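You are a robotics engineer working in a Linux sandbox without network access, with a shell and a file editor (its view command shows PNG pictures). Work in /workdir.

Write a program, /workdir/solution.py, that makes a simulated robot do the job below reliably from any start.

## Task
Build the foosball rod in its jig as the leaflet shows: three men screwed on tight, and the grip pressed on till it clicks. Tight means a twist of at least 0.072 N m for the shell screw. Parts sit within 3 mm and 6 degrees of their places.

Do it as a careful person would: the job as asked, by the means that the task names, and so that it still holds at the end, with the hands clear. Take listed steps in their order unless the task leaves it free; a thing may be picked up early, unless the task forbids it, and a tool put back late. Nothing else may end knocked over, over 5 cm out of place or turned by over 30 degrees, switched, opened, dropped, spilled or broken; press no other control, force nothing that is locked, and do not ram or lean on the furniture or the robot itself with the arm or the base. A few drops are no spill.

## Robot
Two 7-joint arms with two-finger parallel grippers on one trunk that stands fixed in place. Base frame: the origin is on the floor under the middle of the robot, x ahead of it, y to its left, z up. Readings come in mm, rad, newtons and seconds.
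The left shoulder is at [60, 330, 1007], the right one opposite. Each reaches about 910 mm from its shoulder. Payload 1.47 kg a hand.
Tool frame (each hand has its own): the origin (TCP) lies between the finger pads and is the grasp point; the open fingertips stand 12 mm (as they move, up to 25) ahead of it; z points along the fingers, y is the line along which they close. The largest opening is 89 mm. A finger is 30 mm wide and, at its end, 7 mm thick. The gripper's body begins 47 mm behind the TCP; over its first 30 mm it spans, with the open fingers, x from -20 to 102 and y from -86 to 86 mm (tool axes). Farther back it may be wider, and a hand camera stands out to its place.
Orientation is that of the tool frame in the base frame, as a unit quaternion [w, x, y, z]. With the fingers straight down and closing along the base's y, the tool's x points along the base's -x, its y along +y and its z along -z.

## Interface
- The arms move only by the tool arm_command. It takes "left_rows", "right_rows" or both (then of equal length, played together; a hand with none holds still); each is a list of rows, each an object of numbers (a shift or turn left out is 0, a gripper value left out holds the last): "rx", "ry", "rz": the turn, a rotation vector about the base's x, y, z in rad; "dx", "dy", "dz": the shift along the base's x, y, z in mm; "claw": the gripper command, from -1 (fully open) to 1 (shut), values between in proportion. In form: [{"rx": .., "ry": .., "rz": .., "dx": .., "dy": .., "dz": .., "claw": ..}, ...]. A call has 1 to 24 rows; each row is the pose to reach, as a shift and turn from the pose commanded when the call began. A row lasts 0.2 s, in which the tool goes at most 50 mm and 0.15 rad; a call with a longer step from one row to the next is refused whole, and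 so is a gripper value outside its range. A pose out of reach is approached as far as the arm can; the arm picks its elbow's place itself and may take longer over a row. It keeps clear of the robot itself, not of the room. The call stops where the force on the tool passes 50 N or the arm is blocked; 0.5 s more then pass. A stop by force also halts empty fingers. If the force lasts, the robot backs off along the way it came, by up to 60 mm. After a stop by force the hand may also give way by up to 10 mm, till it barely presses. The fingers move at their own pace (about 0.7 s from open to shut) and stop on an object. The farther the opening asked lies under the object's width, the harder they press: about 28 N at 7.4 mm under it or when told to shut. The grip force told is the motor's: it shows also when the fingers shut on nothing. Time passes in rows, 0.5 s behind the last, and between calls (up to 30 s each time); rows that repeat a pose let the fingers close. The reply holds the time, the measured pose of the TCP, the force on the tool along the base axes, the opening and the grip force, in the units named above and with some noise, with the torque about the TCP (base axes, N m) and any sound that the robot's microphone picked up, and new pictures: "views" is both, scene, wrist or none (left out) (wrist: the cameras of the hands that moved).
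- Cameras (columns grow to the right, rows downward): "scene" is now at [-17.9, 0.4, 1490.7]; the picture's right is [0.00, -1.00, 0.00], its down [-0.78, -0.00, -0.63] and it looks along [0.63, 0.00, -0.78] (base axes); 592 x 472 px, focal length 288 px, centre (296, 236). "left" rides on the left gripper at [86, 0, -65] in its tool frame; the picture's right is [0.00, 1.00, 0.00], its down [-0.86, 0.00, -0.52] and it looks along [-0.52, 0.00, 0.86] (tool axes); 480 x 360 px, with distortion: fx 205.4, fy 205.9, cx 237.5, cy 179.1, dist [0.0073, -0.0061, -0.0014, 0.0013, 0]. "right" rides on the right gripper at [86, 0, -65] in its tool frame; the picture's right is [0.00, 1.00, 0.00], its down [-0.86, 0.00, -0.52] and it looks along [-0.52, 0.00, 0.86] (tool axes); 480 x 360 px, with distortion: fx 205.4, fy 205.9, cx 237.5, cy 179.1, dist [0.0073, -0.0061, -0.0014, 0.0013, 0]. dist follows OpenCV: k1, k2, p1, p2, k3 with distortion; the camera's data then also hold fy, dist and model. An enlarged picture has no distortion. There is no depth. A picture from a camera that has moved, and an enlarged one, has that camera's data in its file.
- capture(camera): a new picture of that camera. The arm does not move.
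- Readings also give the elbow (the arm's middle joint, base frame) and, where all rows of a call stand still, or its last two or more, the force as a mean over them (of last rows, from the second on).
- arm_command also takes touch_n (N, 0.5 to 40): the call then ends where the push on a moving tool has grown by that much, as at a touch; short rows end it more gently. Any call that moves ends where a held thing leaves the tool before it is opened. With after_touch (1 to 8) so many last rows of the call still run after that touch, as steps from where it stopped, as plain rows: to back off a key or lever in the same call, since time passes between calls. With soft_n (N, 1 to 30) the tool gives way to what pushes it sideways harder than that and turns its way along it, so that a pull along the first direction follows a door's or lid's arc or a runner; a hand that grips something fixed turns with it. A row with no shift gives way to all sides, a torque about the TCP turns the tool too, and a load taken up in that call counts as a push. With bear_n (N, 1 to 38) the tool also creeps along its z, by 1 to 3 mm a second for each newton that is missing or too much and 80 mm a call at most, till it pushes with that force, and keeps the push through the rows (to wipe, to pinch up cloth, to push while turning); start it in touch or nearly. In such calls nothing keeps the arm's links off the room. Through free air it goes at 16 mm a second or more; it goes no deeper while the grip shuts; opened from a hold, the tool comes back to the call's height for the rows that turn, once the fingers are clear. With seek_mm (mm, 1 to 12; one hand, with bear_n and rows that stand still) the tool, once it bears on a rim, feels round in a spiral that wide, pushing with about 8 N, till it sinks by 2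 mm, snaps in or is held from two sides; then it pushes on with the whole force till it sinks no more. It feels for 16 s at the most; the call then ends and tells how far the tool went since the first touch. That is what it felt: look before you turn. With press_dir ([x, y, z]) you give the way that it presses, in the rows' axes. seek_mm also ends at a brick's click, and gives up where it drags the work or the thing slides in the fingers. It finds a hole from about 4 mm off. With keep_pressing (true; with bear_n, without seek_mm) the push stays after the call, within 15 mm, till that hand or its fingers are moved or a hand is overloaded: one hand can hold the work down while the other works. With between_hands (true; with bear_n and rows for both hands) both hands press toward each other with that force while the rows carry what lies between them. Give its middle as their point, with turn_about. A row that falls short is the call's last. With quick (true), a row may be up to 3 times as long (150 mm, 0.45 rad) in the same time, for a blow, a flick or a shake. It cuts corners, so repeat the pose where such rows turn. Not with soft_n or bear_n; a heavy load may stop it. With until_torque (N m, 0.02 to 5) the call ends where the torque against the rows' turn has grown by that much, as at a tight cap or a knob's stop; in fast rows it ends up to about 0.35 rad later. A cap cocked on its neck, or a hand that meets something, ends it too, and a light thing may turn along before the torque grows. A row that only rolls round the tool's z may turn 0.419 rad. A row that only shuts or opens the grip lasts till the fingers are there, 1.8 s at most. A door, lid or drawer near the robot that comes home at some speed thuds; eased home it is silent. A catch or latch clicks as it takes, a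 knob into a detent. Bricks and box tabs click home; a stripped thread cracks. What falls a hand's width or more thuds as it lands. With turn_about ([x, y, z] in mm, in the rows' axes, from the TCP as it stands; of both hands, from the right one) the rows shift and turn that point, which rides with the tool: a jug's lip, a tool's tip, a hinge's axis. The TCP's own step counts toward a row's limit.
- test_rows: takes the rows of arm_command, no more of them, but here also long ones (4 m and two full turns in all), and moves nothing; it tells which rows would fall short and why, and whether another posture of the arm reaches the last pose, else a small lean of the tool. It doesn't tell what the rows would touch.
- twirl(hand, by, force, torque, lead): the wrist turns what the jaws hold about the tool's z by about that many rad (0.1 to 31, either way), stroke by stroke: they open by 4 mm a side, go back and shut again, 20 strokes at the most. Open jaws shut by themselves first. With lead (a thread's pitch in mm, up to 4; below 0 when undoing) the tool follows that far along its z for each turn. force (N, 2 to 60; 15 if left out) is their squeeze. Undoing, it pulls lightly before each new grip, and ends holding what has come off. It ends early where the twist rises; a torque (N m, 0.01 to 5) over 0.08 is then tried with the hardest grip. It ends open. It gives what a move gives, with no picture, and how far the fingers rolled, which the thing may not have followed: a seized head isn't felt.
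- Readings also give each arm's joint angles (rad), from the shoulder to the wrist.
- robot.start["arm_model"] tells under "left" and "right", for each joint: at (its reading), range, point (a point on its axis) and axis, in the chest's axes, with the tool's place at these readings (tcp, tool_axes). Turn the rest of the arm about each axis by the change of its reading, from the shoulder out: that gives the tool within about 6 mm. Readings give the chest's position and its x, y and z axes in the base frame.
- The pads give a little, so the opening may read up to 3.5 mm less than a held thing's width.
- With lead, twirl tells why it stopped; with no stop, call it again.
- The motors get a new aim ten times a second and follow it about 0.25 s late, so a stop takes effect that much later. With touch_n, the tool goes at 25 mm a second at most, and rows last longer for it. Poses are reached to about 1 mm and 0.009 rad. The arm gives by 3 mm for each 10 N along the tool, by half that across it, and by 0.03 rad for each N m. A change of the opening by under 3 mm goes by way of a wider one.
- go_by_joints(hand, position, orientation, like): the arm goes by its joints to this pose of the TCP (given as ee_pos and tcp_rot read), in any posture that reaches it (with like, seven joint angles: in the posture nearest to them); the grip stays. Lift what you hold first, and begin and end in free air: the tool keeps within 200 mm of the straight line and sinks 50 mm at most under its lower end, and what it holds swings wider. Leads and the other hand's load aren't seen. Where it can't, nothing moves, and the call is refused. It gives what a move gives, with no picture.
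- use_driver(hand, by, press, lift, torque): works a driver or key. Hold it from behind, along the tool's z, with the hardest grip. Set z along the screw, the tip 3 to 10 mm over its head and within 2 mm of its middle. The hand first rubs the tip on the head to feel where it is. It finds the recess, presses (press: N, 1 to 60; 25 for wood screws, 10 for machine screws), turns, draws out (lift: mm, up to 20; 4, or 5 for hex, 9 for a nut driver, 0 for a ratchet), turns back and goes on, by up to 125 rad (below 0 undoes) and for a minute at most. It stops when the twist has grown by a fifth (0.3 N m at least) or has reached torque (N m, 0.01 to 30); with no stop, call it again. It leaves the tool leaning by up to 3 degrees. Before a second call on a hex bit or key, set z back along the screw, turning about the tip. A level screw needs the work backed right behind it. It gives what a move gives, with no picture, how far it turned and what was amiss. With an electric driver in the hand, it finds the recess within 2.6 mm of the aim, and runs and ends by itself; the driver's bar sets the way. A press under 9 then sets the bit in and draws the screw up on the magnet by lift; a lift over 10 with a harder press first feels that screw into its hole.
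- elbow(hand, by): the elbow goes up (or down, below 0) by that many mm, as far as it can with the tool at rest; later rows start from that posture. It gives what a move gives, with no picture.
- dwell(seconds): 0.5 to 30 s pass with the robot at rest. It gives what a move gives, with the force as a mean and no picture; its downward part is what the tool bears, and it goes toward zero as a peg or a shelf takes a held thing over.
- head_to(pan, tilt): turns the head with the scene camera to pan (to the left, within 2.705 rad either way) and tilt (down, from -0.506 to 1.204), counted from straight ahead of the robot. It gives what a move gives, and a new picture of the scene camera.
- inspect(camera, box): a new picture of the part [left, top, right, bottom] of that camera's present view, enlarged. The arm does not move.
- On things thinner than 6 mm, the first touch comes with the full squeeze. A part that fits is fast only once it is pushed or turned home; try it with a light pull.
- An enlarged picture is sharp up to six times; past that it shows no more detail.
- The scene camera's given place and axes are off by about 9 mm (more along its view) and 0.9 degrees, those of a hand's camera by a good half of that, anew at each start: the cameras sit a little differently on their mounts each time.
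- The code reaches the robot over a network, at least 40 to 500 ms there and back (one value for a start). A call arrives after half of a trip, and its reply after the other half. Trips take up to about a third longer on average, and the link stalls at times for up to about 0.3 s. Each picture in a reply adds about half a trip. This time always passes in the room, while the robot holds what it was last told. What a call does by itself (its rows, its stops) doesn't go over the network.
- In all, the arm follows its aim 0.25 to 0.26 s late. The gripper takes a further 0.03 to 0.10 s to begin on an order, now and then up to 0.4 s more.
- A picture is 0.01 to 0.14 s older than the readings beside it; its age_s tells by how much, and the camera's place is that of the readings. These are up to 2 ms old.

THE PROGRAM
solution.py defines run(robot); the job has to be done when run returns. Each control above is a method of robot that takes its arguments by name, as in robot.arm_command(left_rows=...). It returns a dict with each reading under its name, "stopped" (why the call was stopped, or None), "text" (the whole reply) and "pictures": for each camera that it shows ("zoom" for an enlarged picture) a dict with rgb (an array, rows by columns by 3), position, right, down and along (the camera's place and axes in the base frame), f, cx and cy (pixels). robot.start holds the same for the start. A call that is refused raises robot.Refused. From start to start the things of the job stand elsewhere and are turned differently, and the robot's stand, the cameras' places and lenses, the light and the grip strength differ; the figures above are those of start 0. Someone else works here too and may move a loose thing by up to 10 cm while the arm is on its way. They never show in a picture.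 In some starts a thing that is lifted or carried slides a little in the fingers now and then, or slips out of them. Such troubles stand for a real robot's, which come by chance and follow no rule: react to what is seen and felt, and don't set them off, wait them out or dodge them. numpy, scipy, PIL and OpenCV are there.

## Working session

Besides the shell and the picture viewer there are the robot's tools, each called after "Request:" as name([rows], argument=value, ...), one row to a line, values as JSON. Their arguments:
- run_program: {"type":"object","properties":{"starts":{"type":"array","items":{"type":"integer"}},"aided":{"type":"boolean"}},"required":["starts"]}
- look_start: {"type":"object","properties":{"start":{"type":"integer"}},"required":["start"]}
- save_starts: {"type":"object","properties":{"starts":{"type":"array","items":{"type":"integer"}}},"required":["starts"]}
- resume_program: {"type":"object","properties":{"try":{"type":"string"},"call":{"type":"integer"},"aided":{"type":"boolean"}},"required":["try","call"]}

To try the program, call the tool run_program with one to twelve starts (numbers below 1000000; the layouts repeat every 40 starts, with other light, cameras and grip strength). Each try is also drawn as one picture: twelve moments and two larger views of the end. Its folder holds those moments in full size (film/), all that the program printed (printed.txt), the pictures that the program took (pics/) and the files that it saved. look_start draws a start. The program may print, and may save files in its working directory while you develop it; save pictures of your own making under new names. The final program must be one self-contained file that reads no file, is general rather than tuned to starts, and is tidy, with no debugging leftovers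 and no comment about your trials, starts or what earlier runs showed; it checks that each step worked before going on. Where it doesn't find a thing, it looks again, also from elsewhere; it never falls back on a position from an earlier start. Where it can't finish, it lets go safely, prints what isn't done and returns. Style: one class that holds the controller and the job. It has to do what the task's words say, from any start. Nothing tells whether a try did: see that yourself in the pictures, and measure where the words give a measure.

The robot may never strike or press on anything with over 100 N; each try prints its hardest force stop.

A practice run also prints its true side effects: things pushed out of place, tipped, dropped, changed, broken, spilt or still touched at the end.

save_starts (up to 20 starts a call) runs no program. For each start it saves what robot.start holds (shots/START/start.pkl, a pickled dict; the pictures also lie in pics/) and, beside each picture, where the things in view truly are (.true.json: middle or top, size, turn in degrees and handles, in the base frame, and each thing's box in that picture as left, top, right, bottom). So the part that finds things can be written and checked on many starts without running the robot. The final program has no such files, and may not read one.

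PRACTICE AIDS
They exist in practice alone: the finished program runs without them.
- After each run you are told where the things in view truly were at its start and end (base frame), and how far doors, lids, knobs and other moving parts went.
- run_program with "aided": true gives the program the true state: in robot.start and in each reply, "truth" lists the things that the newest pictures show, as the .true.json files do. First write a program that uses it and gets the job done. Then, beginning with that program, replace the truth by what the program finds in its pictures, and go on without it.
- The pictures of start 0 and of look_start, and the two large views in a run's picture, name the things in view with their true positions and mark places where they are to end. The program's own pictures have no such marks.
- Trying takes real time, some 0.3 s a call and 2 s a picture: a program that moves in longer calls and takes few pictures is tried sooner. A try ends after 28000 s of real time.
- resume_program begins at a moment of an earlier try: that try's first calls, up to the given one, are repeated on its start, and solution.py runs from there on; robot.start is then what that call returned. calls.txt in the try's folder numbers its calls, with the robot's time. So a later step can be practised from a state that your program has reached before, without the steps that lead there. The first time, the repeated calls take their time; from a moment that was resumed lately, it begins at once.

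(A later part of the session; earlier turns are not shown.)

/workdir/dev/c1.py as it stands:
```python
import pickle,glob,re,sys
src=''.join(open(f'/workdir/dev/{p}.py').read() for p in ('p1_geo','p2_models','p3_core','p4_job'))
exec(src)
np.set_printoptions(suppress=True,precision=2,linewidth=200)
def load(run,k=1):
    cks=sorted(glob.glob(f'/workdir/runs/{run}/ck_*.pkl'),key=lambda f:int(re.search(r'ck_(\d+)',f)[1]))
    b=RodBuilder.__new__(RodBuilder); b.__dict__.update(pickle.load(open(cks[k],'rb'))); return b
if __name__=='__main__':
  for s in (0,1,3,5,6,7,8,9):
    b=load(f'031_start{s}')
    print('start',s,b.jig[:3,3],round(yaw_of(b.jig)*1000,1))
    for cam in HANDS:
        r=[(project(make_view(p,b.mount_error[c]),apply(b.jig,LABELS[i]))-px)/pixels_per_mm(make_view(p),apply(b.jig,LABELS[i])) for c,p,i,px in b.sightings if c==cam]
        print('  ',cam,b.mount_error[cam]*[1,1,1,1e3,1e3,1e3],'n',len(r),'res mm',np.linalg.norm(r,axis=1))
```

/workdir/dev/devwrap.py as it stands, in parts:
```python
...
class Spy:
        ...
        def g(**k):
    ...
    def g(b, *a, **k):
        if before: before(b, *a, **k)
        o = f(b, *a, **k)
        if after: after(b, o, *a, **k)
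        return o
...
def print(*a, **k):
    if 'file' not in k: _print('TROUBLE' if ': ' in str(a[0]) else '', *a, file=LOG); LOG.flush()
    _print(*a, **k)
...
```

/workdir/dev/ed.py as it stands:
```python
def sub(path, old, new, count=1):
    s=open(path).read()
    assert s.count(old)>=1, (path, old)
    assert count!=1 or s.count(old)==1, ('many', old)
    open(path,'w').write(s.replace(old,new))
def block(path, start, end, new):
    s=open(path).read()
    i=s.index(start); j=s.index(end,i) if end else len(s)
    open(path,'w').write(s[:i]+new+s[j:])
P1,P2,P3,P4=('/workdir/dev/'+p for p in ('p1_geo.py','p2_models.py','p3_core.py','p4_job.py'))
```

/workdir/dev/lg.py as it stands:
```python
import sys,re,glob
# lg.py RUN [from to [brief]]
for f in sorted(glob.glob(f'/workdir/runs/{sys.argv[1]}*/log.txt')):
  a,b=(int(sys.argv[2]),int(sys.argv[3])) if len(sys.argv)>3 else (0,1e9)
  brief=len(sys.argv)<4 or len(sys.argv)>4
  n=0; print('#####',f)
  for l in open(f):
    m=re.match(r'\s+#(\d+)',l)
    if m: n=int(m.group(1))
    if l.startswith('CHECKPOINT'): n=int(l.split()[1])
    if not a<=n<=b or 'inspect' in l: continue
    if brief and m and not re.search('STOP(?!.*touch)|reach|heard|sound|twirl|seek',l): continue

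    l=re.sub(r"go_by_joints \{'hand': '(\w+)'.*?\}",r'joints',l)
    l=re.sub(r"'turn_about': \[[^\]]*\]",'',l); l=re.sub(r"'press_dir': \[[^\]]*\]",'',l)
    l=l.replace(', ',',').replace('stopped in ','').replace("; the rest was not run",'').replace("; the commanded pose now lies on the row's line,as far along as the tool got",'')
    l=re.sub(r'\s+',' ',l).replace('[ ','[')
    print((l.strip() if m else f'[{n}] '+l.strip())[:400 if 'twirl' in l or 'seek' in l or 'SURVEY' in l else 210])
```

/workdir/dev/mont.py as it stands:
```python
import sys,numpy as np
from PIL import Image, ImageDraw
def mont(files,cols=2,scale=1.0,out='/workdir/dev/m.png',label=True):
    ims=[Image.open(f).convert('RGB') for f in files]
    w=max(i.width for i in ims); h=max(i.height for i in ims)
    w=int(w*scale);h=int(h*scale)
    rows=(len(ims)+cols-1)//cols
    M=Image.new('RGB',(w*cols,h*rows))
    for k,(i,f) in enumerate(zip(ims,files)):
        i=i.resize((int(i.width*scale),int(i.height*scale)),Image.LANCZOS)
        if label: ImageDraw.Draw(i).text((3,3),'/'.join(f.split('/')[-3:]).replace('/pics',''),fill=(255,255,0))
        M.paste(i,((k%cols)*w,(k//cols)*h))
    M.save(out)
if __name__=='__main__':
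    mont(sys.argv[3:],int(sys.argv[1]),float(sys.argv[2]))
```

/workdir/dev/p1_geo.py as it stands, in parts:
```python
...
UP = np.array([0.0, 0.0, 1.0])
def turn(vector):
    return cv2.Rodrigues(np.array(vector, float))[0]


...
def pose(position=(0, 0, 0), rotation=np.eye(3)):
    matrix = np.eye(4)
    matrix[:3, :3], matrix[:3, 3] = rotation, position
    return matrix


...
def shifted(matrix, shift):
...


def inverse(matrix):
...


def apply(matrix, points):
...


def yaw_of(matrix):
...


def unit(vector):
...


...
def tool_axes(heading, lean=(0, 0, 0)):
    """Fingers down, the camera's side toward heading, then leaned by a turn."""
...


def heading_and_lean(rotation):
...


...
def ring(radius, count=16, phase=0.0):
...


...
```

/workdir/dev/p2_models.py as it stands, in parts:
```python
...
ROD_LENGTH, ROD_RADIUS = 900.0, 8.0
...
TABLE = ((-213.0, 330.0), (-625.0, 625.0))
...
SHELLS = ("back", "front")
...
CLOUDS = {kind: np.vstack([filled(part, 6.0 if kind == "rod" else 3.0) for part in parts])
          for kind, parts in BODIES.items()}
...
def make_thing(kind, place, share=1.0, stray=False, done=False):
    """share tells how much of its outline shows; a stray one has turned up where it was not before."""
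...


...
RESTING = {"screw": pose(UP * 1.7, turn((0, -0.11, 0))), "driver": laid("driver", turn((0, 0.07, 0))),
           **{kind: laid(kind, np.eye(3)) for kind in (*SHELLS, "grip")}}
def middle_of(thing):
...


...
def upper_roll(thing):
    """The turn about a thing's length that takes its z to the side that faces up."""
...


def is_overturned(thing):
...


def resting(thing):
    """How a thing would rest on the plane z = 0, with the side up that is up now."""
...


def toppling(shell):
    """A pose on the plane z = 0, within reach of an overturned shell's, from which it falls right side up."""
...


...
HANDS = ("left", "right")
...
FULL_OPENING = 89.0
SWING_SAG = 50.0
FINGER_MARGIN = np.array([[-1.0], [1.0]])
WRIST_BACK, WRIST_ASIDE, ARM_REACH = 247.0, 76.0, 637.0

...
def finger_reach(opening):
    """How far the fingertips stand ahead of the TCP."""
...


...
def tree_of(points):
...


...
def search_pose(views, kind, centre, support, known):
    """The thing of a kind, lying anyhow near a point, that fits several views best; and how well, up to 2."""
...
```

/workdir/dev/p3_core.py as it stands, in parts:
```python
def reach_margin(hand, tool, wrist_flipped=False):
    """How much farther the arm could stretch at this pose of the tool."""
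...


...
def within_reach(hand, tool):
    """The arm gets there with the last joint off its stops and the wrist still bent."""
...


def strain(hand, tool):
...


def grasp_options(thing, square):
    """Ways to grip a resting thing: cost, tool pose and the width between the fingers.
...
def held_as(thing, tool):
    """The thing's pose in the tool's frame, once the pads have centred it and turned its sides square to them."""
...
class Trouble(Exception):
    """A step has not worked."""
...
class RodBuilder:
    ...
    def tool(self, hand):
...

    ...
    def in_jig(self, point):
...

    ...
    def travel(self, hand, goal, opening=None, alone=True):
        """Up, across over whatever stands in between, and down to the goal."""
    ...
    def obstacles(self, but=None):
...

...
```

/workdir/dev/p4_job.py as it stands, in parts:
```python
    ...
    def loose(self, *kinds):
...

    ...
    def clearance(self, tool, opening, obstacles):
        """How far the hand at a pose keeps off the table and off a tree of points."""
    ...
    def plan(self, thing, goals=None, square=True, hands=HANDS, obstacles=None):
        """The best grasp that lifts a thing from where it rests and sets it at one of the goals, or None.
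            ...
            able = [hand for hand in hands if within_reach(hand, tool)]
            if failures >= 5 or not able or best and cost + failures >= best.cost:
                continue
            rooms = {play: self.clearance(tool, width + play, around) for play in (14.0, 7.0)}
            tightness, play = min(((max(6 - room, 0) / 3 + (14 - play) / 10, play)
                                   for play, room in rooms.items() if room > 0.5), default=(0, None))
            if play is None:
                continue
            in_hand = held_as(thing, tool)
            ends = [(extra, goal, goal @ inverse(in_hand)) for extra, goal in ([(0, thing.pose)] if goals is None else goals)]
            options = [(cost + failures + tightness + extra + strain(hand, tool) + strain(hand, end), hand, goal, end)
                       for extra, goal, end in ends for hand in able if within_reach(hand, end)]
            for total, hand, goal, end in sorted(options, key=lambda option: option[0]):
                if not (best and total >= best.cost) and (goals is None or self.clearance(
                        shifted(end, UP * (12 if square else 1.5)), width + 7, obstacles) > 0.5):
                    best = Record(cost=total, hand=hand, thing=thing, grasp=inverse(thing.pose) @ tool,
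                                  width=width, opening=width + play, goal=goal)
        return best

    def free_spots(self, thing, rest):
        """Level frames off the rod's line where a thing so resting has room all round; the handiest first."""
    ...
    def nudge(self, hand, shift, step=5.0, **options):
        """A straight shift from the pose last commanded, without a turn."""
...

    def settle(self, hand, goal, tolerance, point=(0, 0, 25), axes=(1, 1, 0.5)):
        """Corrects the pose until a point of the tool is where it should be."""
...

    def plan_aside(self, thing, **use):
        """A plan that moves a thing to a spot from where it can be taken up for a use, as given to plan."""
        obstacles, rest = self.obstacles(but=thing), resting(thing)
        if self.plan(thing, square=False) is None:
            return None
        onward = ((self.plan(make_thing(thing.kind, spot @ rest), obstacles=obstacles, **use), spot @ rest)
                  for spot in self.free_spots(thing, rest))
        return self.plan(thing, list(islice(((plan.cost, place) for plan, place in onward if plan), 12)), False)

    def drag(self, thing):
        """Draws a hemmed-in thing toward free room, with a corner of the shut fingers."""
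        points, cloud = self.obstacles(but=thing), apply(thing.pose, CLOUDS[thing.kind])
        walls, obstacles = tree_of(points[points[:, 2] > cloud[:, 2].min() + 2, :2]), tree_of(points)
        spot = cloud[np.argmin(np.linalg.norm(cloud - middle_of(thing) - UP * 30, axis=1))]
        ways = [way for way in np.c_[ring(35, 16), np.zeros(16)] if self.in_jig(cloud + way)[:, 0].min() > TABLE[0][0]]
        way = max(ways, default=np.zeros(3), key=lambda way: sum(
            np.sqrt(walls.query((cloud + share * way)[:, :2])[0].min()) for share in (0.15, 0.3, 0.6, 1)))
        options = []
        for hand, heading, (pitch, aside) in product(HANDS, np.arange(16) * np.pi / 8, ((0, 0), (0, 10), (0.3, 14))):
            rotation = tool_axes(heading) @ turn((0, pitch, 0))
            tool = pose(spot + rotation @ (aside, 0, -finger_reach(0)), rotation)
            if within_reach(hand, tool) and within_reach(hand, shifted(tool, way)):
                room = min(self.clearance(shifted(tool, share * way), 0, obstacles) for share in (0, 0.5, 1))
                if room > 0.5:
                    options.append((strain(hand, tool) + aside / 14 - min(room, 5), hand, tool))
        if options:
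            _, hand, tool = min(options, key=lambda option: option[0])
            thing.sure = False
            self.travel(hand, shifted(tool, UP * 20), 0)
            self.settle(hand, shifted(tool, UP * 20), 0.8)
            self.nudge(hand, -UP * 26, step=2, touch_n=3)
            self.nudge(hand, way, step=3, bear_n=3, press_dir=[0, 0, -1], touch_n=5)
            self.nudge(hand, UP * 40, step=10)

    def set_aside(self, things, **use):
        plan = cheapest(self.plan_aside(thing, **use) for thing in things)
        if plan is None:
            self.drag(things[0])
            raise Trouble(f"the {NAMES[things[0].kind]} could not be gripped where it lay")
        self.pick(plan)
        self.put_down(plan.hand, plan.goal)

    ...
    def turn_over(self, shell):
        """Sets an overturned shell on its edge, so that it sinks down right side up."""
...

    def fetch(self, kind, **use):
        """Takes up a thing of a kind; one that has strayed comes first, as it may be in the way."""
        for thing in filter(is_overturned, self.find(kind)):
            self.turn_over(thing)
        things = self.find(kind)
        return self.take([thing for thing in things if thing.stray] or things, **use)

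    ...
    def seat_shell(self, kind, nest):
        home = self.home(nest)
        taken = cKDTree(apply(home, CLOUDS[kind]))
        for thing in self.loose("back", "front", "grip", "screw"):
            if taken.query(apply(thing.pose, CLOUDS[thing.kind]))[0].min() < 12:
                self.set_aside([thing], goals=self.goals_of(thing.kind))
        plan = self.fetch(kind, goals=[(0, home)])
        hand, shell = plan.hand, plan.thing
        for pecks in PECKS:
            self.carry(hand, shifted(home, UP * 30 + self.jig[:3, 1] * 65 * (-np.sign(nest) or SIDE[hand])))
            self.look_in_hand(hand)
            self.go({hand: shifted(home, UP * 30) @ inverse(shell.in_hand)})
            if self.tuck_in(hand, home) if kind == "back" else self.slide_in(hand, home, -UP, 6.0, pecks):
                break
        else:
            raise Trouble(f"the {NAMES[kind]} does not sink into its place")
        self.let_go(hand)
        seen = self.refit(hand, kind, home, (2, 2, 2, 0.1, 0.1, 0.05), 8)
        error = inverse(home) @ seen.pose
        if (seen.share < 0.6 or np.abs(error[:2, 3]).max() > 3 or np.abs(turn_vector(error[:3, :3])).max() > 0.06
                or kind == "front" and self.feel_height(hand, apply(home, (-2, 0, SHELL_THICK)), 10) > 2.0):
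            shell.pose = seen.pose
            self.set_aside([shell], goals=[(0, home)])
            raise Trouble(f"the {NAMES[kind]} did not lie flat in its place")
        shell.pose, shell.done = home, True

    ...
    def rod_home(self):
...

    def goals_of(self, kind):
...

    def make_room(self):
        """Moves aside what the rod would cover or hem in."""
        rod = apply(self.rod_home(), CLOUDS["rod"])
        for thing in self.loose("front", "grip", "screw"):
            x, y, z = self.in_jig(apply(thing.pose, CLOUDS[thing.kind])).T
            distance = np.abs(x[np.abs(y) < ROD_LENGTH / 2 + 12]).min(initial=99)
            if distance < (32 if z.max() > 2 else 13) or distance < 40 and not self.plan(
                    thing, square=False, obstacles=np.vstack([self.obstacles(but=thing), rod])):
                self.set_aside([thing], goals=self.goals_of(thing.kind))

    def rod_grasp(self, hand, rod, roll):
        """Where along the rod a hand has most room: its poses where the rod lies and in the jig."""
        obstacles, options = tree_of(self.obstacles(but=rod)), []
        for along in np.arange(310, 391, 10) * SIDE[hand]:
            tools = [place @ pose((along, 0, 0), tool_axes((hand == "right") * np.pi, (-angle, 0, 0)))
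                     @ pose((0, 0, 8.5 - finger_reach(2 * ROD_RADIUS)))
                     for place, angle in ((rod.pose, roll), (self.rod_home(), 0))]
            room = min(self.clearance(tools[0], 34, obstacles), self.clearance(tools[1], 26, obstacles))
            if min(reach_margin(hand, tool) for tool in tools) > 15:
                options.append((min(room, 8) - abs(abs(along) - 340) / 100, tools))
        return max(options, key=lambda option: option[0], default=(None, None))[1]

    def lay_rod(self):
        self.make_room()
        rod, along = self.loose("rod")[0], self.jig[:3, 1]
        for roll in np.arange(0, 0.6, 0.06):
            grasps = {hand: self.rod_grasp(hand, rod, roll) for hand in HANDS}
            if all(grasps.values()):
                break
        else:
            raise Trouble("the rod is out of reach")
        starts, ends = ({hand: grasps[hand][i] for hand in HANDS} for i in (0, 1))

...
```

```bash
cd /workdir; python3 dev/lg.py 043_start61 82 130 | cut -c1-180 | head -48; f=$(ls runs/043_start61/search_*.jpg | head -1); python3 dev/mont.py 1 1.3 $f runs/043_start67/film/11_*.png
```

```text
##### /workdir/runs/043_start61/log.txt
#82 t126 lx2 [641.0,61.3,863.3] F[-0.5,-0.6,-0.2] T[0.02,0.0,-0.01] w39.1 g0.1
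#83 t128 joints lx0 [300.2,560.2,1059.9] F[-0.3,0.5,-0.2] T[0.01,0.05,0.01] w39.1 g0.1
#84 t131 joints rx0 [494.0,115.8,859.3] F[0.1,0.4,-0.6] T[0.0,0.01,0.03] w89.0 g0.1
#85 t132 rx3 [493.9,116.2,820.0] F[0.6,-0.1,-0.1] T[0.02,-0.01,-0.01] w46.2 g0.1
[86] FIT back 1.00 moved [-0.39 -0.41 -0.09] [0 -1 -5] in jig [-140.5 235.7 -5.7]
#87 t134 rx2 [494.7,115.8,788.8] F[0.7,-0.2,-0.5] T[0.02,0.0,0.01] w46.2 g0.1
#88 t135 rx2 [493.4,115.7,787.4] F[-0.3,-1.1,0.6] T[-0.04,0.02,-0.01] w46.2 g0.1
#89 t137 {'touch_n': 4} rx4 [493.5,115.5,770.1] F[-0.4,0.1,0.3] T[0.01,-0.03,0.04] w46.2 g0.0
#90 t138 rx2 [493.6,115.7,769.4] F[0.1,-0.4,0.4] T[0.0,0.02,-0.02] w46.2 g0.0
#91 t139 rx1 [493.6,115.7,769.5] F[0.1,-0.1,1.0] T[-0.01,0.01,0.01] w32.2 g27.8
#92 t141 rx3 [492.8,115.0,794.6] F[-0.1,0.5,-0.2] T[0.0,0.02,0.0] w32.2 g28.3
#93 t142 rx1 [494.4,114.7,814.7] F[0.2,0.1,-0.1] T[-0.02,0.0,-0.01] w32.2 g27.8
#94 t146 rx10 [627.8,-193.7,817.1] F[1.0,-0.5,-0.6] T[-0.01,0.02,0.01] w32.2 g27.4 q[0.3,0.55,-0.07,1.73,0.04,0.86,0.22]
[95] FIT back 1.00 moved [-0.57 0.02 -0.39] [0 -5 1] in jig [-1.7 -63.3 41.5]
#96 t148 rx2 [629.0,-130.4,818.4] F[0.4,0.7,0.4] T[0.03,0.02,-0.02] w0.0 g14.0
[96] TROUBLE the middle back shell: the back shell slipped out of the right hand
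#97 t148 rx3 [629.5,-130.3,820.5] F[0.2,0.1,0.4] T[0.01,0.04,-0.03] w0.0 g23.0 STOP:row 1 (right hand): the held thing left the tool; the commanded pose is now the measured one
#98 t150 rx3 [629.0,-131.1,891.7] F[0.2,-0.3,-0.1] T[0.03,0.04,-0.01] w0.0 g23.3
#99 t152 joints rx0 [299.5,-560.0,1060.0] F[-0.7,-0.4,-0.7] T[-0.03,0.02,0.01] w0.0 g23.2
#103 t158 joints rx0 [653.0,-100.4,872.2] F[-0.3,0.1,-0.6] T[-0.01,0.02,0.04] w0.0 g22.9
#104 t159 rx2 [653.3,-101.6,873.3] F[-0.3,0.6,0.1] T[0.0,0.01,0.02] w45.8 g0.1
#106 t162 rx8 [664.1,-113.1,873.9] F[-0.1,0.0,0.0] T[0.04,-0.01,-0.01] w45.8 g0.0 q[0.34,0.68,-0.0,1.35,0.01,1.12,-0.0]
#108 t165 joints rx0 [650.1,-141.4,872.6] F[-0.1,-0.7,0.0] T[0.01,-0.02,-0.02] w45.8 g0.1
#109 t166 rx2 [650.0,-141.3,873.7] F[0.1,-0.5,-0.1] T[-0.02,0.02,-0.01] w45.8 g0.0
[110] SEARCH back at [1. 10. 0.] score 1.67 share 0.91 found [-14.8 12. 9.4] x [1. 0.06 0.01] zz -1.0 2s
[110] SEARCH back at [-15. 12. 9.] score 1.68 share 0.91 found [-14.8 12. 9.4] x [1. 0.06 0.01] zz -1.0 2s
[110] SURVEY [('rod',121,25,1.0),('driver',-136,-125,1.0),('back',-98,548,1.0),('grip',174,-243,1.0),('front',-13,-516,1.0),('front',-28,-401,1.0),('front',-88,-306,1.0),('screw',-
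[110] DRAG back [-15. 12. 9.]
#111 t180 joints rx0 [629.4,-118.4,862.3] F[0.2,-0.6,-0.4] T[-0.02,-0.01,-0.03] w45.8 g0.0
#112 t182 rx3 [627.7,-117.8,819.3] F[-1.1,0.4,0.0] T[0.0,-0.01,0.0] w0.0 g16.3
#113 t183 rx2 [628.7,-117.6,819.5] F[0.0,-0.5,0.4] T[0.0,0.02,0.0] w0.0 g15.5
#114 t187 {'touch_n': 3} rx14 [629.1,-118.0,800.0] F[-0.6,0.1,0.4] T[0.06,0.0,0.01] w0.0 g15.8 q[0.25,0.66,0.13,1.61,-0.11,0.88,0.04] STOP:row 13 (right hand): touch
#115 t188 {'bear_n': 3,,'touch_n': 5} rx12 [629.9,-114.2,800.0] F[0.6,0.2,1.1] T[-0.01,-0.01,-0.01] w0.0 g15.6 q[0.26,0.66,0.13,1.6,-0.11,0.88,0.04] STOP:row 3 (right hand): touch
#116 t190 rx5 [629.0,-114.9,840.8] F[0.4,-0.9,-0.6] T[-0.02,-0.01,0.0] w0.0 g14.9
[116] TROUBLE the middle back shell: the back shell could not be gripped where it lay
#117 t191 rx1 [629.0,-114.2,863.6] F[-0.8,-0.2,-0.1] T[-0.01,0.01,0.0] w0.0 g16.0
#118 t194 joints rx0 [299.8,-560.6,1061.1] F[-0.5,-0.7,0.9] T[-0.01,0.0,-0.02] w0.0 g15.5
#122 t200 joints rx0 [652.9,-100.6,873.6] F[0.9,-0.7,0.7] T[0.0,0.0,-0.01] w0.0 g16.5
#123 t201 rx2 [652.8,-101.4,873.3] F[-0.1,0.2,0.1] T[0.0,0.0,-0.02] w45.3 g0.0
#125 t204 rx8 [665.1,-113.6,872.4] F[0.1,-0.1,-0.2] T[0.06,0.02,-0.01] w45.3 g0.1 q[0.35,0.68,-0.0,1.35,0.0,1.12,0.0]
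#127 t207 joints rx0 [650.1,-141.5,873.5] F[0.0,-0.7,-1.1] T[0.0,0.03,0.03] w45.3 g0.0
#128 t208 rx2 [650.0,-141.6,872.4] F[0.5,0.3,0.2] T[-0.02,0.04,0.0] w45.3 g0.1
[129] SEARCH back at [1. 10. 0.] score 1.69 share 0.92 found [-14.6 12.3 9.3] x [1. 0.01 0.02] zz -1.0 2s
[129] SEARCH back at [-15. 12. 9.] score 1.69 share 0.93 found [-14.6 12.3 9.3] x [1. 0.01 0.02] zz -1.0 2s
[129] SURVEY [('rod',121,25,1.0),('driver',-136,-125,1.0),('back',-98,548,1.0),('grip',174,-243,1.0),('front',-13,-516,1.0),('front',-28,-401,1.0),('front',-88,-306,1.0),('screw',-
[129] DRAG back [-15. 12. 9.]
#130 t222 joints rx0 [628.5,-118.5,862.8] F[0.6,-0.1,-1.2] T[0.0,0.0,0.01] w45.3 g0.0
```

View /workdir/dev/m.png

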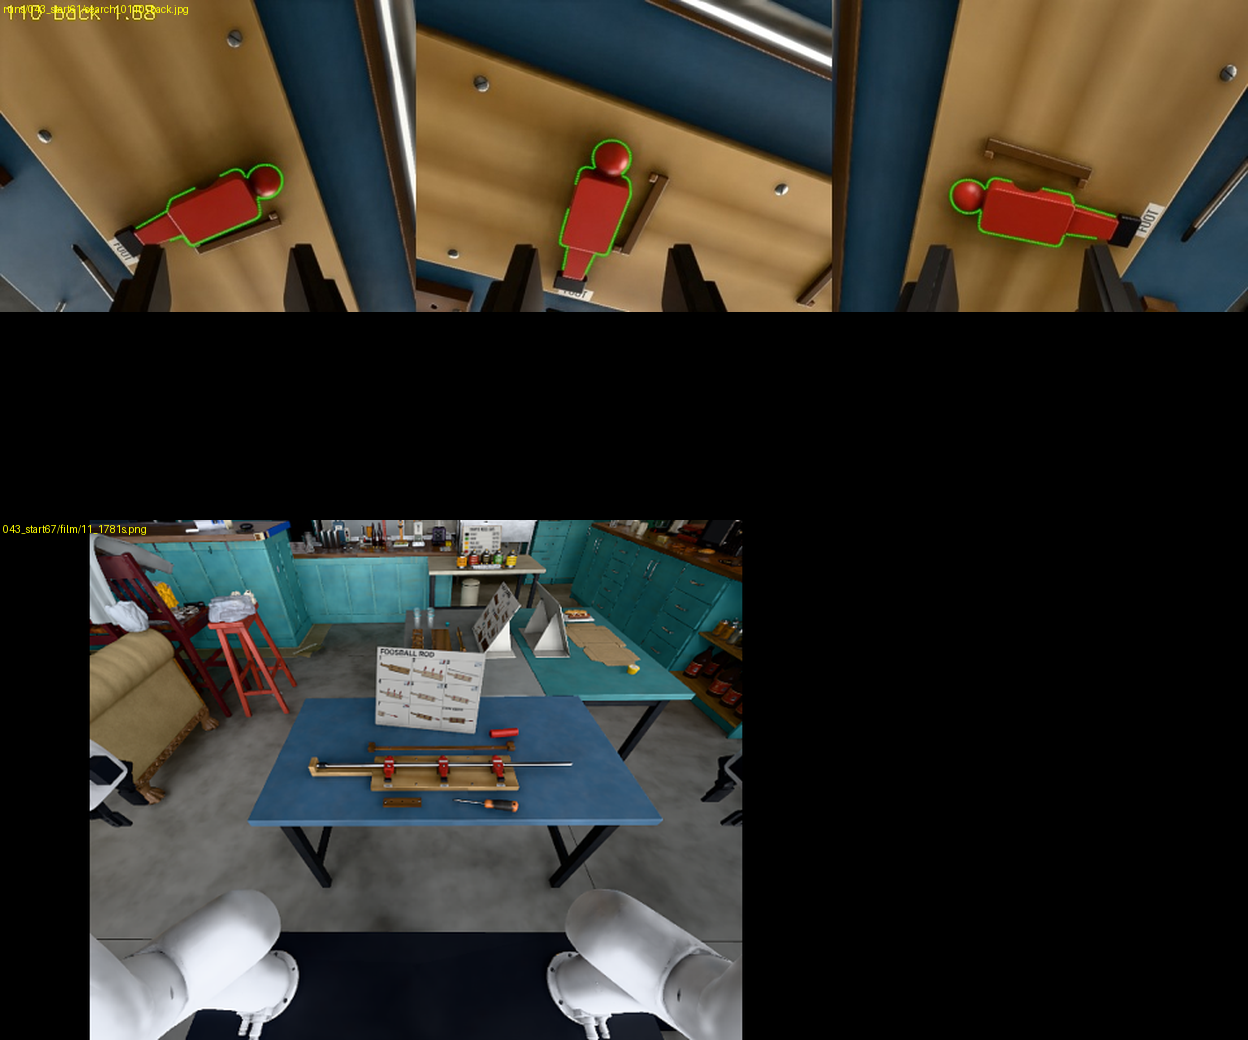

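```bash
cd /workdir/dev; sed -n 24,33p p2_models.py; sed -n 40,83p p2_models.py; sed -n 222,236p p2_models.py; cat > d17.py <<'E'
from c1 import *
b=load('043_start67',-1); g=b.loose('grip')[0]
print(b.in_jig(middle_of(g)))
o=[(reach_margin('right',t),c,within_reach('right',t),heading_and_lean(t)[1]) for c,t,w in grasp_options(g,False)]
print(len(o),sorted(o,key=lambda a:-a[0])[:4])
import json
for f in sorted(glob.glob('/workdir/shots/*/pics/*scene*.true.json')):
    d=json.load(open(f)); d=d if isinstance(d,list) else d.get('things',d)
    far=[(round(min(np.hypot(t['centre'][0]-60,t['centre'][1]-s) for s in(330,-330))),t['name'][-10:],t.get('yaw')) for t in d if 'centre' in t and not any(w in t['name'] for w in('leaflet','jig','foosball rod','rest'))]
    m=max(far)
    if m[0]>720: print(f.split('/')[3],m)
b=load('043_start61',2)
views,kind,centre,jig,known=pickle.load(open('/workdir/runs/043_start61/search_0110_back.pkl','rb'))
t,s=search_pose(views,kind,centre,b.support,known)
old=min(b.loose('back'),key=lambda m:np.linalg.norm(middle_of(m)-(492,119,749))); b.things=[x for x in b.things if x is not old]+[t]
print(upper_roll(t),apply(t.pose,CLOUDS['back'])[:,2].min()-b.jig[2,3])
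print('lift',b.plan(t,square=False))
pts=b.obstacles(but=t); T=tree_of(pts)
o=sorted([(round(b.clearance(tool,w+7,T),1),round(c,1),w,b.in_jig(tool[:3,3]).round()) for c,tool,w in grasp_options(t,False)],key=lambda a:-a[0]); print(len(o),o[:5])
E
python3 d17.py
```

```text
FIXTURES = [  # x range, y range, top
    ((-94, 61), (-250, 250), 0.0),  # the plate
    ((-25, 25), (250, 470), 0.0),  # its arm
    ((-25, 25), (451, 470), 30.0),  # the stop
    ((111, 131), (-282, 282), -14.5),  # the rod's rest
    ((102, 140), (258, 282), 6.0),
    ((102, 140), (-282, -258), 6.0),
    ((-164, -134), (78, 202), -5.0),  # the screw holder
] + [((-36, 28), (y + a, y + b), 3.5) for y in NESTS for a, b in ((-23.5, -16.5), (16.5, 23.5))]
NAMES = {"back": "back shell", "front": "front shell", "rod": "rod", "screw": "screw", "grip": "grip",
def half_man(side):
    """The convex pieces of a shell: torso, head, legs and the black foot.

    The origin is on the rod's axis, x points to the head, z from back to front.
    """
    rim = []
    for inset, z in ((0.0, 0.0), (0.0, SHELL_THICK - 0.5), (0.5, SHELL_THICK)):
        for x, y, radius, quarter in ((18.0, 11.05, 5.0, 0), (-27.0, 13.05, 3.0, 1)):
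            for angle in (quarter + np.linspace(0, 1, 4)) * np.pi / 2:
                a, b = x + (radius - inset) * np.cos(angle), y + (radius - inset) * np.sin(angle)
                rim += [(a, b, z), (a, -b, z)]
    head = np.vstack([np.c_[ring(11.1 * np.cos(a), 24) + (32.4, 0), np.full(24, 10.5 * np.sin(a))]
                      for a in np.linspace(0, 1.4, 7)])
    legs = np.vstack([corners([-30], (-10.1, 10.1), (0, 5.3)), corners([-62], (-7.6, 7.6), (0, 5.3))])
    foot = corners((-77, -62), (-11, 11), (0, 6.5))
    return [part * (1, 1, side) for part in (np.array(rim), head, legs, foot)]


def make_model(parts, covers=(), marks=(), real=None, channel=redness, contrast=7.0, spacing=1.5, slack=0.4):
    """parts give the outline, covers only hide it, marks are light patches on the upper face."""
    return Record(parts=list(parts), covers=list(covers), marks=list(marks), channel=channel,
                  contrast=contrast, spacing=spacing, slack=slack,
                  real=real or (lambda points: np.ones(len(points), bool)))


def off_groove(points):
    return (np.abs(points[:, 0]) > 9.5) | (np.abs(points[:, 2]) > 9.5)


def filled(points, step=3.0):
    """A cloud that covers the surface of a convex body."""
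    hull = ConvexHull(points)
    cloud = []
    for a, b, c in points[hull.simplices]:
        count = int(max(np.linalg.norm(b - a), np.linalg.norm(c - a), np.linalg.norm(c - b)) / step) + 1
        i, j = np.nonzero(np.add.outer(np.arange(count + 1), np.arange(count + 1)) <= count)
        cloud.append(a + np.outer(i / count, b - a) + np.outer(j / count, c - a))
    cloud = np.vstack(cloud)
    return cloud[np.unique(np.round(cloud / step * 1.5), axis=0, return_index=True)[1]]


FRONT, BACK = half_man(1), half_man(-1)
STRIPE = np.array([(x, y, SHELL_THICK + 0.1) for x, y in ((0.9, -14.6), (8.1, -14.6), (8.1, 14.6), (0.9, 14.6))])
PEG = np.vstack([np.c_[ring(2.5, 8) + (16, 0), np.full(8, z)] for z in (0, 6)])
def finger_reach(opening):
    """How far the fingertips stand ahead of the TCP."""
    return np.interp(opening, [0, 16, 32, 45, 60, 75, 89], [24.6, 25.3, 24.8, 23.7, 21.3, 17.5, 12.4])


def finger_boxes(opening):
    """Low and high corners of the boxes that hold the fingers, in the tool's frame."""
    tip, inner = finger_reach(opening), opening / 2
    boxes = []
    for width, thick, start, end in ((15, 7, 0, 38), (9, 13, 8, 38), (12, 24, 34, 75)):
        for side in (-1, 1):
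            y = sorted((side * inner, side * (inner + thick)))
            boxes.append(((-width, y[0], tip - end), (width, y[1], tip - start)))
    return np.array(boxes, float)

[ 190.94 -255.6    -2.41]
500 [(np.float64(-20.855818505716798), np.float64(2.175758545532962), np.False_, array([ 0.04, -0.36,  0.  ])), (np.float64(-20.855818505716798), np.float64(2.175758545532962), np.False_, array([ 0.04, -0.36,  0.  ])), (np.float64(-22.408878173205608), np.float64(1.800758545532962), np.False_, array([ 0.04, -0.36,  0.  ])), (np.float64(-22.408878173205608), np.float64(1.800758545532962), np.False_, array([ 0.04, -0.36,  0.  ]))]
0 (789, 'ront shell', 83.0)
1 (723, 'ront shell', -88.0)
17 (724, 'rod grip', -5.0)
21 (757, 'rod grip', -27.0)
27 (825, 'rod grip', -14.0)
5 (753, 'hell screw', -148.0)
6 (727, 'hell screw', -52.0)
-3.141592653589793 -1.0209076706069027
lift namespace(cost=np.float64(1.109517165969538), hand='right', thing=namespace(kind='back', pose=array([[   1.  ,    0.06,    0.01,  640.58],
       [   0.06,   -1.  ,   -0.02, -117.82],
       [   0.01,    0.02,   -1.  ,  762.67],
       [   0.  ,    0.  ,    0.  ,    1.  ]]), share=np.float64(0.9127358490566038), stray=True, sure=True, done=False), grasp=array([[  1.  ,  -0.  ,  -0.  ,  -5.  ],
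       [ -0.  ,   1.  ,  -0.  ,   0.  ],
       [ -0.  ,   0.  ,   1.  , -25.19],
       [  0.  ,   0.  ,   0.  ,   1.  ]]), width=np.float64(32.1), opening=np.float64(46.1), goal=array([[   1.  ,    0.06,    0.01,  640.58],
       [   0.06,   -1.  ,   -0.02, -117.82],
       [   0.01,    0.02,   -1.  ,  762.67],
       [   0.  ,    0.  ,    0.  ,    1.  ]]))
696 [(9.1, np.float64(3.7), 22.0, array([36., 14., 36.])), (9.1, np.float64(3.7), 22.0, array([36., 14., 36.])), (9.1, np.float64(3.4), 23.0, array([-59.,  10.,  35.])), (9.1, np.float64(3.4), 23.0, array([-59.,  10.,  35.])), (8.9, np.float64(3.4), 22.0, array([36., 16., 36.]))]
```

```bash
cd /workdir/dev; cat > d18.py <<'E'
from c1 import *
import time
b=load('043_start61',2)
views,kind,centre,jig,known=pickle.load(open('/workdir/runs/043_start61/search_0110_back.pkl','rb'))
t,s=search_pose(views,kind,centre,b.support,known)
old=min(b.loose('back'),key=lambda m:np.linalg.norm(middle_of(m)-(492,119,749))); b.things=[x for x in b.things if x is not old]+[t]
spots=list(islice(b.free_spots(t,RESTING['back']),60))
print([(*b.in_jig(s[:3,3]).round()[:2].tolist(),round(np.degrees(yaw_of(s)))) for s in spots])
goals=[(i/40,s@toppling(t)) for i,s in enumerate(spots)]
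print('direct',b.plan(t,goals,False))
obst=b.obstacles(but=t); rest=resting(t); n=0; t0=time.time()
for spot in b.free_spots(t,rest):
    p=b.plan(make_thing('back',spot@rest),goals,False,obstacles=obst); n+=1
    if p or n<10: print(b.in_jig(spot[:3,3]).round(),round(np.degrees(yaw_of(spot))),p and round(p.cost,1))
    if n>150: break
print(n,time.time()-t0)
E
python3 d18.py
```

```text
[(-58.0, -112.0, -90), (-58.0, -78.0, 90), (-58.0, 78.0, -90), (-58.0, 112.0, 90), (175.0, 0.0, 90), (175.0, 0.0, -90), (175.0, 30.0, 90), (175.0, 30.0, -90), (175.0, -30.0, 90), (175.0, -30.0, -90), (175.0, 60.0, 90), (175.0, 60.0, -90), (175.0, -60.0, 90), (175.0, -60.0, -90), (190.0, 0.0, 90), (190.0, 0.0, -90), (175.0, 90.0, 90), (175.0, 90.0, -90), (190.0, 30.0, 90), (190.0, 30.0, -90), (190.0, -30.0, 90), (190.0, -30.0, -90), (190.0, 60.0, 90), (190.0, 60.0, -90), (175.0, -90.0, 90), (175.0, -90.0, -90), (190.0, -60.0, 90), (190.0, -60.0, -90), (175.0, 120.0, 90), (175.0, 120.0, -90), (190.0, 90.0, 90), (190.0, 90.0, -90), (190.0, -90.0, 90), (190.0, -90.0, -90), (175.0, -120.0, -90), (190.0, 120.0, 90), (190.0, 120.0, -90), (175.0, 150.0, 90), (175.0, 150.0, -90), (190.0, -120.0, -90), (190.0, 150.0, 90), (190.0, 150.0, -90), (175.0, 180.0, 90), (175.0, 180.0, -90), (190.0, 180.0, 90), (190.0, 180.0, -90), (175.0, 210.0, 90), (175.0, 210.0, -90), (-125.0, 270.0, -90), (190.0, 210.0, 90), (-140.0, 270.0, -90), (-155.0, 270.0, -90), (175.0, 240.0, 90), (175.0, 240.0, -90), (-95.0, 300.0, 0), (-170.0, 270.0, -90), (-110.0, 300.0, 0), (-125.0, 300.0, 0), (-125.0, 300.0, 90), (-125.0, 300.0, 180)]
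direct namespace(cost=np.float64(3.028760723315695), hand='right', thing=namespace(kind='back', pose=array([[   1.  ,    0.06,    0.01,  640.58],
       [   0.06,   -1.  ,   -0.02, -117.82],
       [   0.01,    0.02,   -1.  ,  762.67],
       [   0.  ,    0.  ,    0.  ,    1.  ]]), share=np.float64(0.9127358490566038), stray=True, sure=True, done=False), grasp=array([[  0.96,  -0.  ,  -0.3 ,   0.26],
       [ -0.  ,   1.  ,  -0.  ,   0.  ],
       [  0.3 ,   0.  ,   0.96, -29.4 ],
       [  0.  ,   0.  ,   0.  ,   1.  ]]), width=np.float64(32.1), opening=np.float64(46.1), goal=array([[ -0.  ,   1.  ,   0.  , 585.2 ],
       [ -0.36,  -0.  ,   0.93,  -3.43],
       [  0.93,   0.  ,   0.36, 831.96],
       [  0.  ,   0.  ,   0.  ,   1.  ]]))
[ -58. -112.    0.] -90 1.4
[-58. -78.   0.] 90 1.4
[-58.  78.   0.] -90 1.5
[-58. 112.   0.] 90 1.3
[175.   0. -18.] 90 None
[175.   0. -18.] -90 None
[175.  30. -18.] 90 None
[175.  30. -18.] -90 None
[175. -30. -18.] 90 None
[-125.  270.  -18.] -90 1.2
[-140.  270.  -18.] -90 1.2
[-155.  270.  -18.] -90 1.2
[-95. 300. -18.] 0 1.1
[-170.  270.  -18.] -90 1.2
[-110.  300.  -18.] 0 1.1
[-125.  300.  -18.] 0 1.1
[-125.  300.  -18.] 90 1.3
[-125.  300.  -18.] 180 1.5
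[-125.  300.  -18.] -90 1.2
[-140.  300.  -18.] 90 1.3
[-140.  300.  -18.] 180 1.5
[-140.  300.  -18.] -90 1.2
[-155.  300.  -18.] 90 1.3
[-155.  300.  -18.] 180 1.5
[-155.  300.  -18.] -90 1.2
[-65. 330. -18.] -90 1.9
[-80. 330. -18.] -90 1.3
[-170.  300.  -18.] 90 1.3
[-170.  300.  -18.] -90 1.2
[-95. 330. -18.] 0 1.1
[-95. 330. -18.] -90 1.3
[ 70. 330. -18.] -90 1.3
[-110.  330.  -18.] 0 1.1
[-110.  330.  -18.] -90 1.3
[-125.  330.  -18.] 0 1.1
[-125.  330.  -18.] 90 1.3
[-125.  330.  -18.] 180 1.5
[-125.  330.  -18.] -90 1.3
[-140.  330.  -18.] 90 1.3
[-140.  330.  -18.] 180 1.5
[-140.  330.  -18.] -90 1.3
[-155.  330.  -18.] 90 1.3
[-155.  330.  -18.] 180 1.5
[-155.  330.  -18.] -90 1.2
[-65. 360. -18.] 90 2.7
[-65. 360. -18.] -90 2.0
[  70. -330.  -18.] 90 1.4
[-170.  330.  -18.] 90 1.3
[-170.  330.  -18.] -90 1.2
[-80. 360. -18.] 90 1.3
[-80. 360. -18.] -90 1.3
[-95. 360. -18.] 0 1.1
[-95. 360. -18.] 90 1.3
[-95. 360. -18.] -90 1.3
[ 70. 360. -18.] 90 2.1
[ 70. 360. -18.] -90 1.3
[-110.  360.  -18.] 0 1.1
[-110.  360.  -18.] 90 1.3
[-110.  360.  -18.] -90 1.3
[-125.  360.  -18.] 0 1.1
[-125.  360.  -18.] 90 1.3
[-125.  360.  -18.] 180 1.5
[-125.  360.  -18.] -90 1.3
[-140.  360.  -18.] 90 1.3
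[-140.  360.  -18.] 180 1.5
[-140.  360.  -18.] -90 1.3
[-155.  360.  -18.] 90 1.3
[-155.  360.  -18.] 180 1.5
[-155.  360.  -18.] -90 1.3
[190. 330. -18.] 180 5.8
[ -95. -360.  -18.] 0 1.7
[-170.  360.  -18.] 90 1.3
[-170.  360.  -18.] -90 1.3
[-65. 390. -18.] 90 2.0
[-65. 390. -18.] -90 2.0
[  70. -360.  -18.] 90 1.4
[  70. -360.  -18.] -90 1.5
[-80. 390. -18.] 90 1.3
[-80. 390. -18.] -90 1.3
[-110. -360.  -18.] 0 1.6
[-95. 390. -18.] 0 1.1
[-95. 390. -18.] 90 1.3
[-95. 390. -18.] -90 1.3
[ 70. 390. -18.] 90 1.3
[ 70. 390. -18.] -90 1.3
[-125. -360.  -18.] 0 1.2
[-110.  390.  -18.] 0 1.1
[-110.  390.  -18.] 90 1.3
[-110.  390.  -18.] -90 1.3
[-125.  390.  -18.] 0 1.1
[-125.  390.  -18.] 90 1.3
[-125.  390.  -18.] 180 2.0
[-125.  390.  -18.] -90 1.3
151 39.043153047561646
```

```bash
cd /workdir/dev; cat > e16.py <<'E'
from ed import *
block(P4,'    def plan_aside(self','    def set_aside','''    def plan_aside(self, thing, **use):
        """A plan that moves a thing to a spot from where it can be taken up for a use, as given to plan."""
        obstacles, rest = self.obstacles(but=thing), resting(thing)
        if self.plan(thing, square=False) is None:
            return None
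        onward = ((self.plan(make_thing(thing.kind, spot @ rest), obstacles=obstacles, **use), spot @ rest)
                  for spot in self.free_spots(thing, rest))
        goals = ((plan.cost, place) for plan, place in onward if plan)
        return next(filter(None, (self.plan(thing, list(islice(goals, 12)), False) for _ in range(4))), None)

    def drag_way(self, thing, points):
        """A level shift after which a thing can be gripped, or else one toward free room."""
        cloud = apply(thing.pose, CLOUDS[thing.kind])
        walls = tree_of(points[points[:, 2] > cloud[:, 2].min() + 2, :2])

        def rooms(way):
            return [walls.query((cloud + share * way)[:, :2])[0].min() for share in (0, 0.15, 0.3, 0.6, 1)]

        def helps(way):
            return min(rooms(way)) > min(rooms(way)[0], 5) - 1 and self.plan(
                make_thing(thing.kind, shifted(thing.pose, way)), square=False, obstacles=points)

        ways = [way for length in (35, 50, 70)
                for way in sorted(np.c_[ring(length), np.zeros(16)], key=lambda way: -np.sqrt(rooms(way)).sum())
                if self.in_jig(cloud + way)[:, 0].min() > TABLE[0][0]]
        return next(filter(helps, ways), ways[0])

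    def drag(self, thing):
        """Draws a thing that is hemmed in or too far off, with a corner of the shut fingers."""
        points, cloud = self.obstacles(but=thing), apply(thing.pose, CLOUDS[thing.kind])
        obstacles, way = tree_of(points), self.drag_way(thing, points)
        aim = middle_of(thing) + UP * 30 - unit(way) * 6 * (thing.kind in ("grip", "driver"))
        spot, options = cloud[np.argmin(np.linalg.norm(cloud - aim, axis=1))], []
        for hand, heading, (pitch, aside) in product(HANDS, np.arange(16) * np.pi / 8, DRAG_LEANS):
            rotation = tool_axes(heading) @ turn((0, pitch, 0))
            tool = pose(spot + rotation @ (aside, 0, -finger_reach(0)), rotation)
            if within_reach(hand, tool) and within_reach(hand, shifted(tool, way)):
                room = min(self.clearance(shifted(tool, share * way), 0, obstacles) for share in (0, 0.5, 1))
                if room > 0.5:
                    options.append((strain(hand, tool) + pitch + aside / 14 - min(room, 5), hand, tool))
        if options:
            _, hand, tool = min(options, key=lambda option: option[0])
            thing.sure = False
            self.travel(hand, shifted(tool, UP * 20), 0)
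            self.settle(hand, shifted(tool, UP * 20), 0.8)
            self.nudge(hand, -UP * 26, step=2, touch_n=3)
            self.nudge(hand, way, step=3, bear_n=3, press_dir=[0, 0, -1], touch_n=5)
            self.nudge(hand, UP * 40, step=10)

''')
sub(P4,'''    def fetch(self, kind''','''    def clear_away(self, is_in_the_way):
        """Moves aside the loose parts that are in the way."""
        for _ in range(8):
            thing = next(filter(is_in_the_way, self.loose(*SHELLS, "grip", "screw")), None)
            if thing is None:
                return
            if is_overturned(thing):
                self.turn_over(thing)
            else:
                self.set_aside([thing], goals=self.goals_of(thing.kind))
        raise Trouble("something stays in the way")

    def fetch(self, kind''')
block(P4,'''        for thing in self.loose("back", "front", "grip", "screw"):
            if taken''','''        plan = self.fetch(kind, goals=[(0, home)])''','''        self.clear_away(lambda thing: taken.query(apply(thing.pose, CLOUDS[thing.kind]))[0].min() < 12)
''')
block(P4,'    def make_room','    def rod_grasp','''    def is_by_rod(self, thing):
        """Whether the rod, once in the jig, would cover a thing or hem it in."""
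        x, y, z = self.in_jig(apply(thing.pose, CLOUDS[thing.kind])).T
        distance = np.abs(x[np.abs(y) < ROD_LENGTH / 2 + 12]).min(initial=99)
        return distance < (32 if z.max() > 2 else 13) or distance < 40 and not self.plan(
            thing, square=False, obstacles=np.vstack([self.obstacles(but=thing), apply(self.rod_home(), CLOUDS["rod"])]))

''')
sub(P4,'        self.make_room()\n','        self.clear_away(self.is_by_rod)\n')
sub(P2,'SWING_SAG = 50.0\n','SWING_SAG = 50.0\nDRAG_LEANS = ((0, 0), (0, 10), (0.3, 14), (0.5, 14), (0.6, 14), (0.7, 14))  # pitch, and the offset on the fingertip\n')
E
python3 e16.py; cat > d17.py <<'E'
from c1 import *
import time
b=load('043_start67',-1); g=b.loose('grip')[0]
class Stop(Exception): pass
def tr(hand,tool,o): print(hand,b.in_jig(tool[:3,3]),heading_and_lean(tool),reach_margin(hand,tool)); raise Stop
b.travel=tr
for d in (0,-13,-26):
    g2=make_thing('grip',shifted(g.pose,(d,0,0))); b.things=[t for t in b.things if t.kind!='grip']+[g2]
    t0=time.time(); print(d,b.drag_way(g2,b.obstacles(but=g2)),bool(b.plan(g2,square=False)),time.time()-t0)
    try: b.drag(g2)
    except Stop: pass
E
python3 d17.py; grep CHECKPOINT ../runs/043_start67/log.txt | tail -1;  grep CHECKPOINT ../runs/043_start61/log.txt | tail -1
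```

```text
0 [ 32.34 -13.39   0.  ] False 4.966842174530029
-13 [35.  0.  0.] False 4.692621231079102
-26 [35.  0.  0.] False 4.153007984161377
right [ 156.09 -256.29   60.99] (np.float64(0.0), array([ 0. , -0.6,  0. ])) 48.39878267322899
CHECKPOINT 740 == the grip (real 1690 s)
CHECKPOINT 81 == the middle back shell (real 111 s)
```

```bash
cd /workdir/dev; sed -i 's/for length in (35, 50, 70)/for length in (35, 60, 100, 140)/' p4_job.py; python3 d17.py; cat > d19.py <<'E'
from c1 import *
b=load('043_start67',-1); g=b.loose('grip')[0]
frame=g.pose@pose(rotation=turn((upper_roll(g),0,0)))
for skew in (0.5,0.6,0.7):
  for pitch in (0.6,0.75,0.9,1.05):
    best=[]
    for h,s,x,roll in product((0,np.pi),(-skew,skew),(-30,0,30),(0,0.15,-0.15)):
        R=frame[:3,:3]@tool_axes(h+s)@turn((roll,0,0))@turn((0,pitch,0))
        tool=pose(apply(frame,(x,0,0))+R@(0,0,0-finger_reach(31)+3),R)
        best.append((round(reach_margin('right',tool)),within_reach('right',tool),x,roll))
    print(skew,pitch,max(best),max([o for o in best if o[2]==0 and o[3]==0]))
E
python3 d19.py
```

```text
0 [ 32.34 -13.39   0.  ] False 5.956113338470459
-13 [35.  0.  0.] False 5.031054496765137
-26 [35.  0.  0.] False 5.138236045837402
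right [ 156.09 -256.29   60.99] (np.float64(0.0), array([ 0. , -0.6,  0. ])) 48.39878267322899
0.5 0.6 (-12, np.False_, 0, 0.15) (-38, np.False_, 0, 0)
0.5 0.75 (-5, np.False_, 30, 0.15) (-28, np.False_, 0, 0)
0.5 0.9 (-1, np.False_, 30, 0.15) (-21, np.False_, 0, 0)
0.5 1.05 (-1, np.False_, 30, 0.15) (-18, np.False_, 0, 0)
0.6 0.6 (-3, np.False_, 0, 0.15) (-26, np.False_, 0, 0)
0.6 0.75 (7, np.True_, 0, 0.15) (-14, np.False_, 0, 0)
0.6 0.9 (12, np.True_, 30, 0.15) (-5, np.False_, 0, 0)
0.6 1.05 (14, np.True_, 30, 0.15) (0, np.False_, 0, 0)
0.7 0.6 (5, np.False_, 0, 0.15) (-16, np.False_, 0, 0)
0.7 0.75 (17, np.True_, 0, 0.15) (-1, np.False_, 0, 0)
0.7 0.9 (24, np.True_, 0, 0.15) (9, np.True_, 0, 0)
0.7 1.05 (27, np.True_, 30, 0.15) (15, np.True_, 0, 0)
```

```bash
cd /workdir/dev; cat > d20.py <<'E'
from c1 import *
b=load('043_start67',-1); g=b.loose('grip')[0]
points=b.obstacles(but=g); cloud=apply(g.pose,CLOUDS['grip'])
print(b.in_jig(apply(g.pose,[(-55,0,0),(55,0,0)])))
walls=tree_of(points[points[:,2]>cloud[:,2].min()+2,:2])
for way in ((-35,0),(-25,-25),(-42,-42),(-23,-55),(-38,-92),(-70,-70),(-53,-129),(0,-100),(-30,30),(-35,60)):
    w=np.r_[way,0]; t=make_thing('grip',shifted(g.pose,w))
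    o=[(round(reach_margin('right',tool)),round(b.clearance(tool,38,tree_of(points)),1)) for c,tool,wd in grasp_options(t,False) if within_reach('right',tool)]
    print(way,[round(walls.query((cloud+s*w)[:,:2])[0].min()) for s in (0,.15,.3,.6,1)],bool(b.plan(t,square=False,obstacles=points)),len(o),max(o,key=lambda a:a[1],default=None))
E
python3 d20.py
```

```text
[[ 184.87 -200.94   -2.48]
 [ 197.23 -310.24   -2.45]]
(-35, 0) [35, 30, 25, 15, 1] False 10 (14, -0.7)
(-25, -25) [35, 31, 27, 19, 8] False 0 None
(-42, -42) [35, 29, 22, 8, 0] False 10 (13, np.float64(7.6))
(-23, -55) [35, 31, 27, 18, 7] False 0 None
(-38, -92) [35, 28, 21, 7, 12] False 4 (10, np.float64(7.6))
(-70, -70) [35, 24, 12, 0, 0] False 50 (24, np.float64(9.9))
(-53, -129) [35, 25, 15, 0, 47] False 12 (7, np.float64(9.9))
(0, -100) [35, 34, 32, 30, 37] False 0 None
(-30, 30) [35, 32, 28, 20, 9] False 4 (7, 3.6)
(-35, 60) [35, 31, 27, 18, 4] False 10 (7, 3.8)
```

```bash
cd /workdir/dev; python3 - <<'E'
from ed import *
sub(P4,'''            in_hand = held_as(thing, tool)
            ends = [(extra, goal, goal @ inverse(in_hand)) for extra, goal in ([(0, thing.pose)] if goals is None else goals)]
''','''            grasp = inverse(held_as(thing, tool))
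            ends = [(0, thing.pose, tool)] if goals is None else [(extra, goal, goal @ grasp) for extra, goal in goals]
''')
E
python3 d17.py; python3 d20.py | cut -c1-60
```

```text
0 [-32.34  13.39   0.  ] False 2.514981269836426
right [ 191.96 -255.94   60.87] (np.float64(-0.3926990816987248), array([-0.27, -0.65,  0.  ])) 16.53383911548076
-13 [35.  0.  0.] False 5.317288637161255
-26 [35.  0.  0.] False 4.825617074966431
right [ 156.09 -256.29   60.99] (np.float64(0.0), array([ 0. , -0.6,  0. ])) 48.39878267322899
[[ 184.87 -200.94   -2.48]
 [ 197.23 -310.24   -2.45]]
(-35, 0) [35, 30, 25, 15, 1] False 10 (14, -0.7)
(-25, -25) [35, 31, 27, 19, 8] False 0 None
(-42, -42) [35, 29, 22, 8, 0] True 10 (13, np.float64(7.6))
(-23, -55) [35, 31, 27, 18, 7] False 0 None
(-38, -92) [35, 28, 21, 7, 12] True 4 (10, np.float64(7.6))
(-70, -70) [35, 24, 12, 0, 0] True 50 (24, np.float64(9.9))
(-53, -129) [35, 25, 15, 0, 47] True 12 (7, np.float64(9.9))
(0, -100) [35, 34, 32, 30, 37] False 0 None
(-30, 30) [35, 32, 28, 20, 9] True 4 (7, 3.6)
(-35, 60) [35, 31, 27, 18, 4] True 10 (7, 3.8)
```

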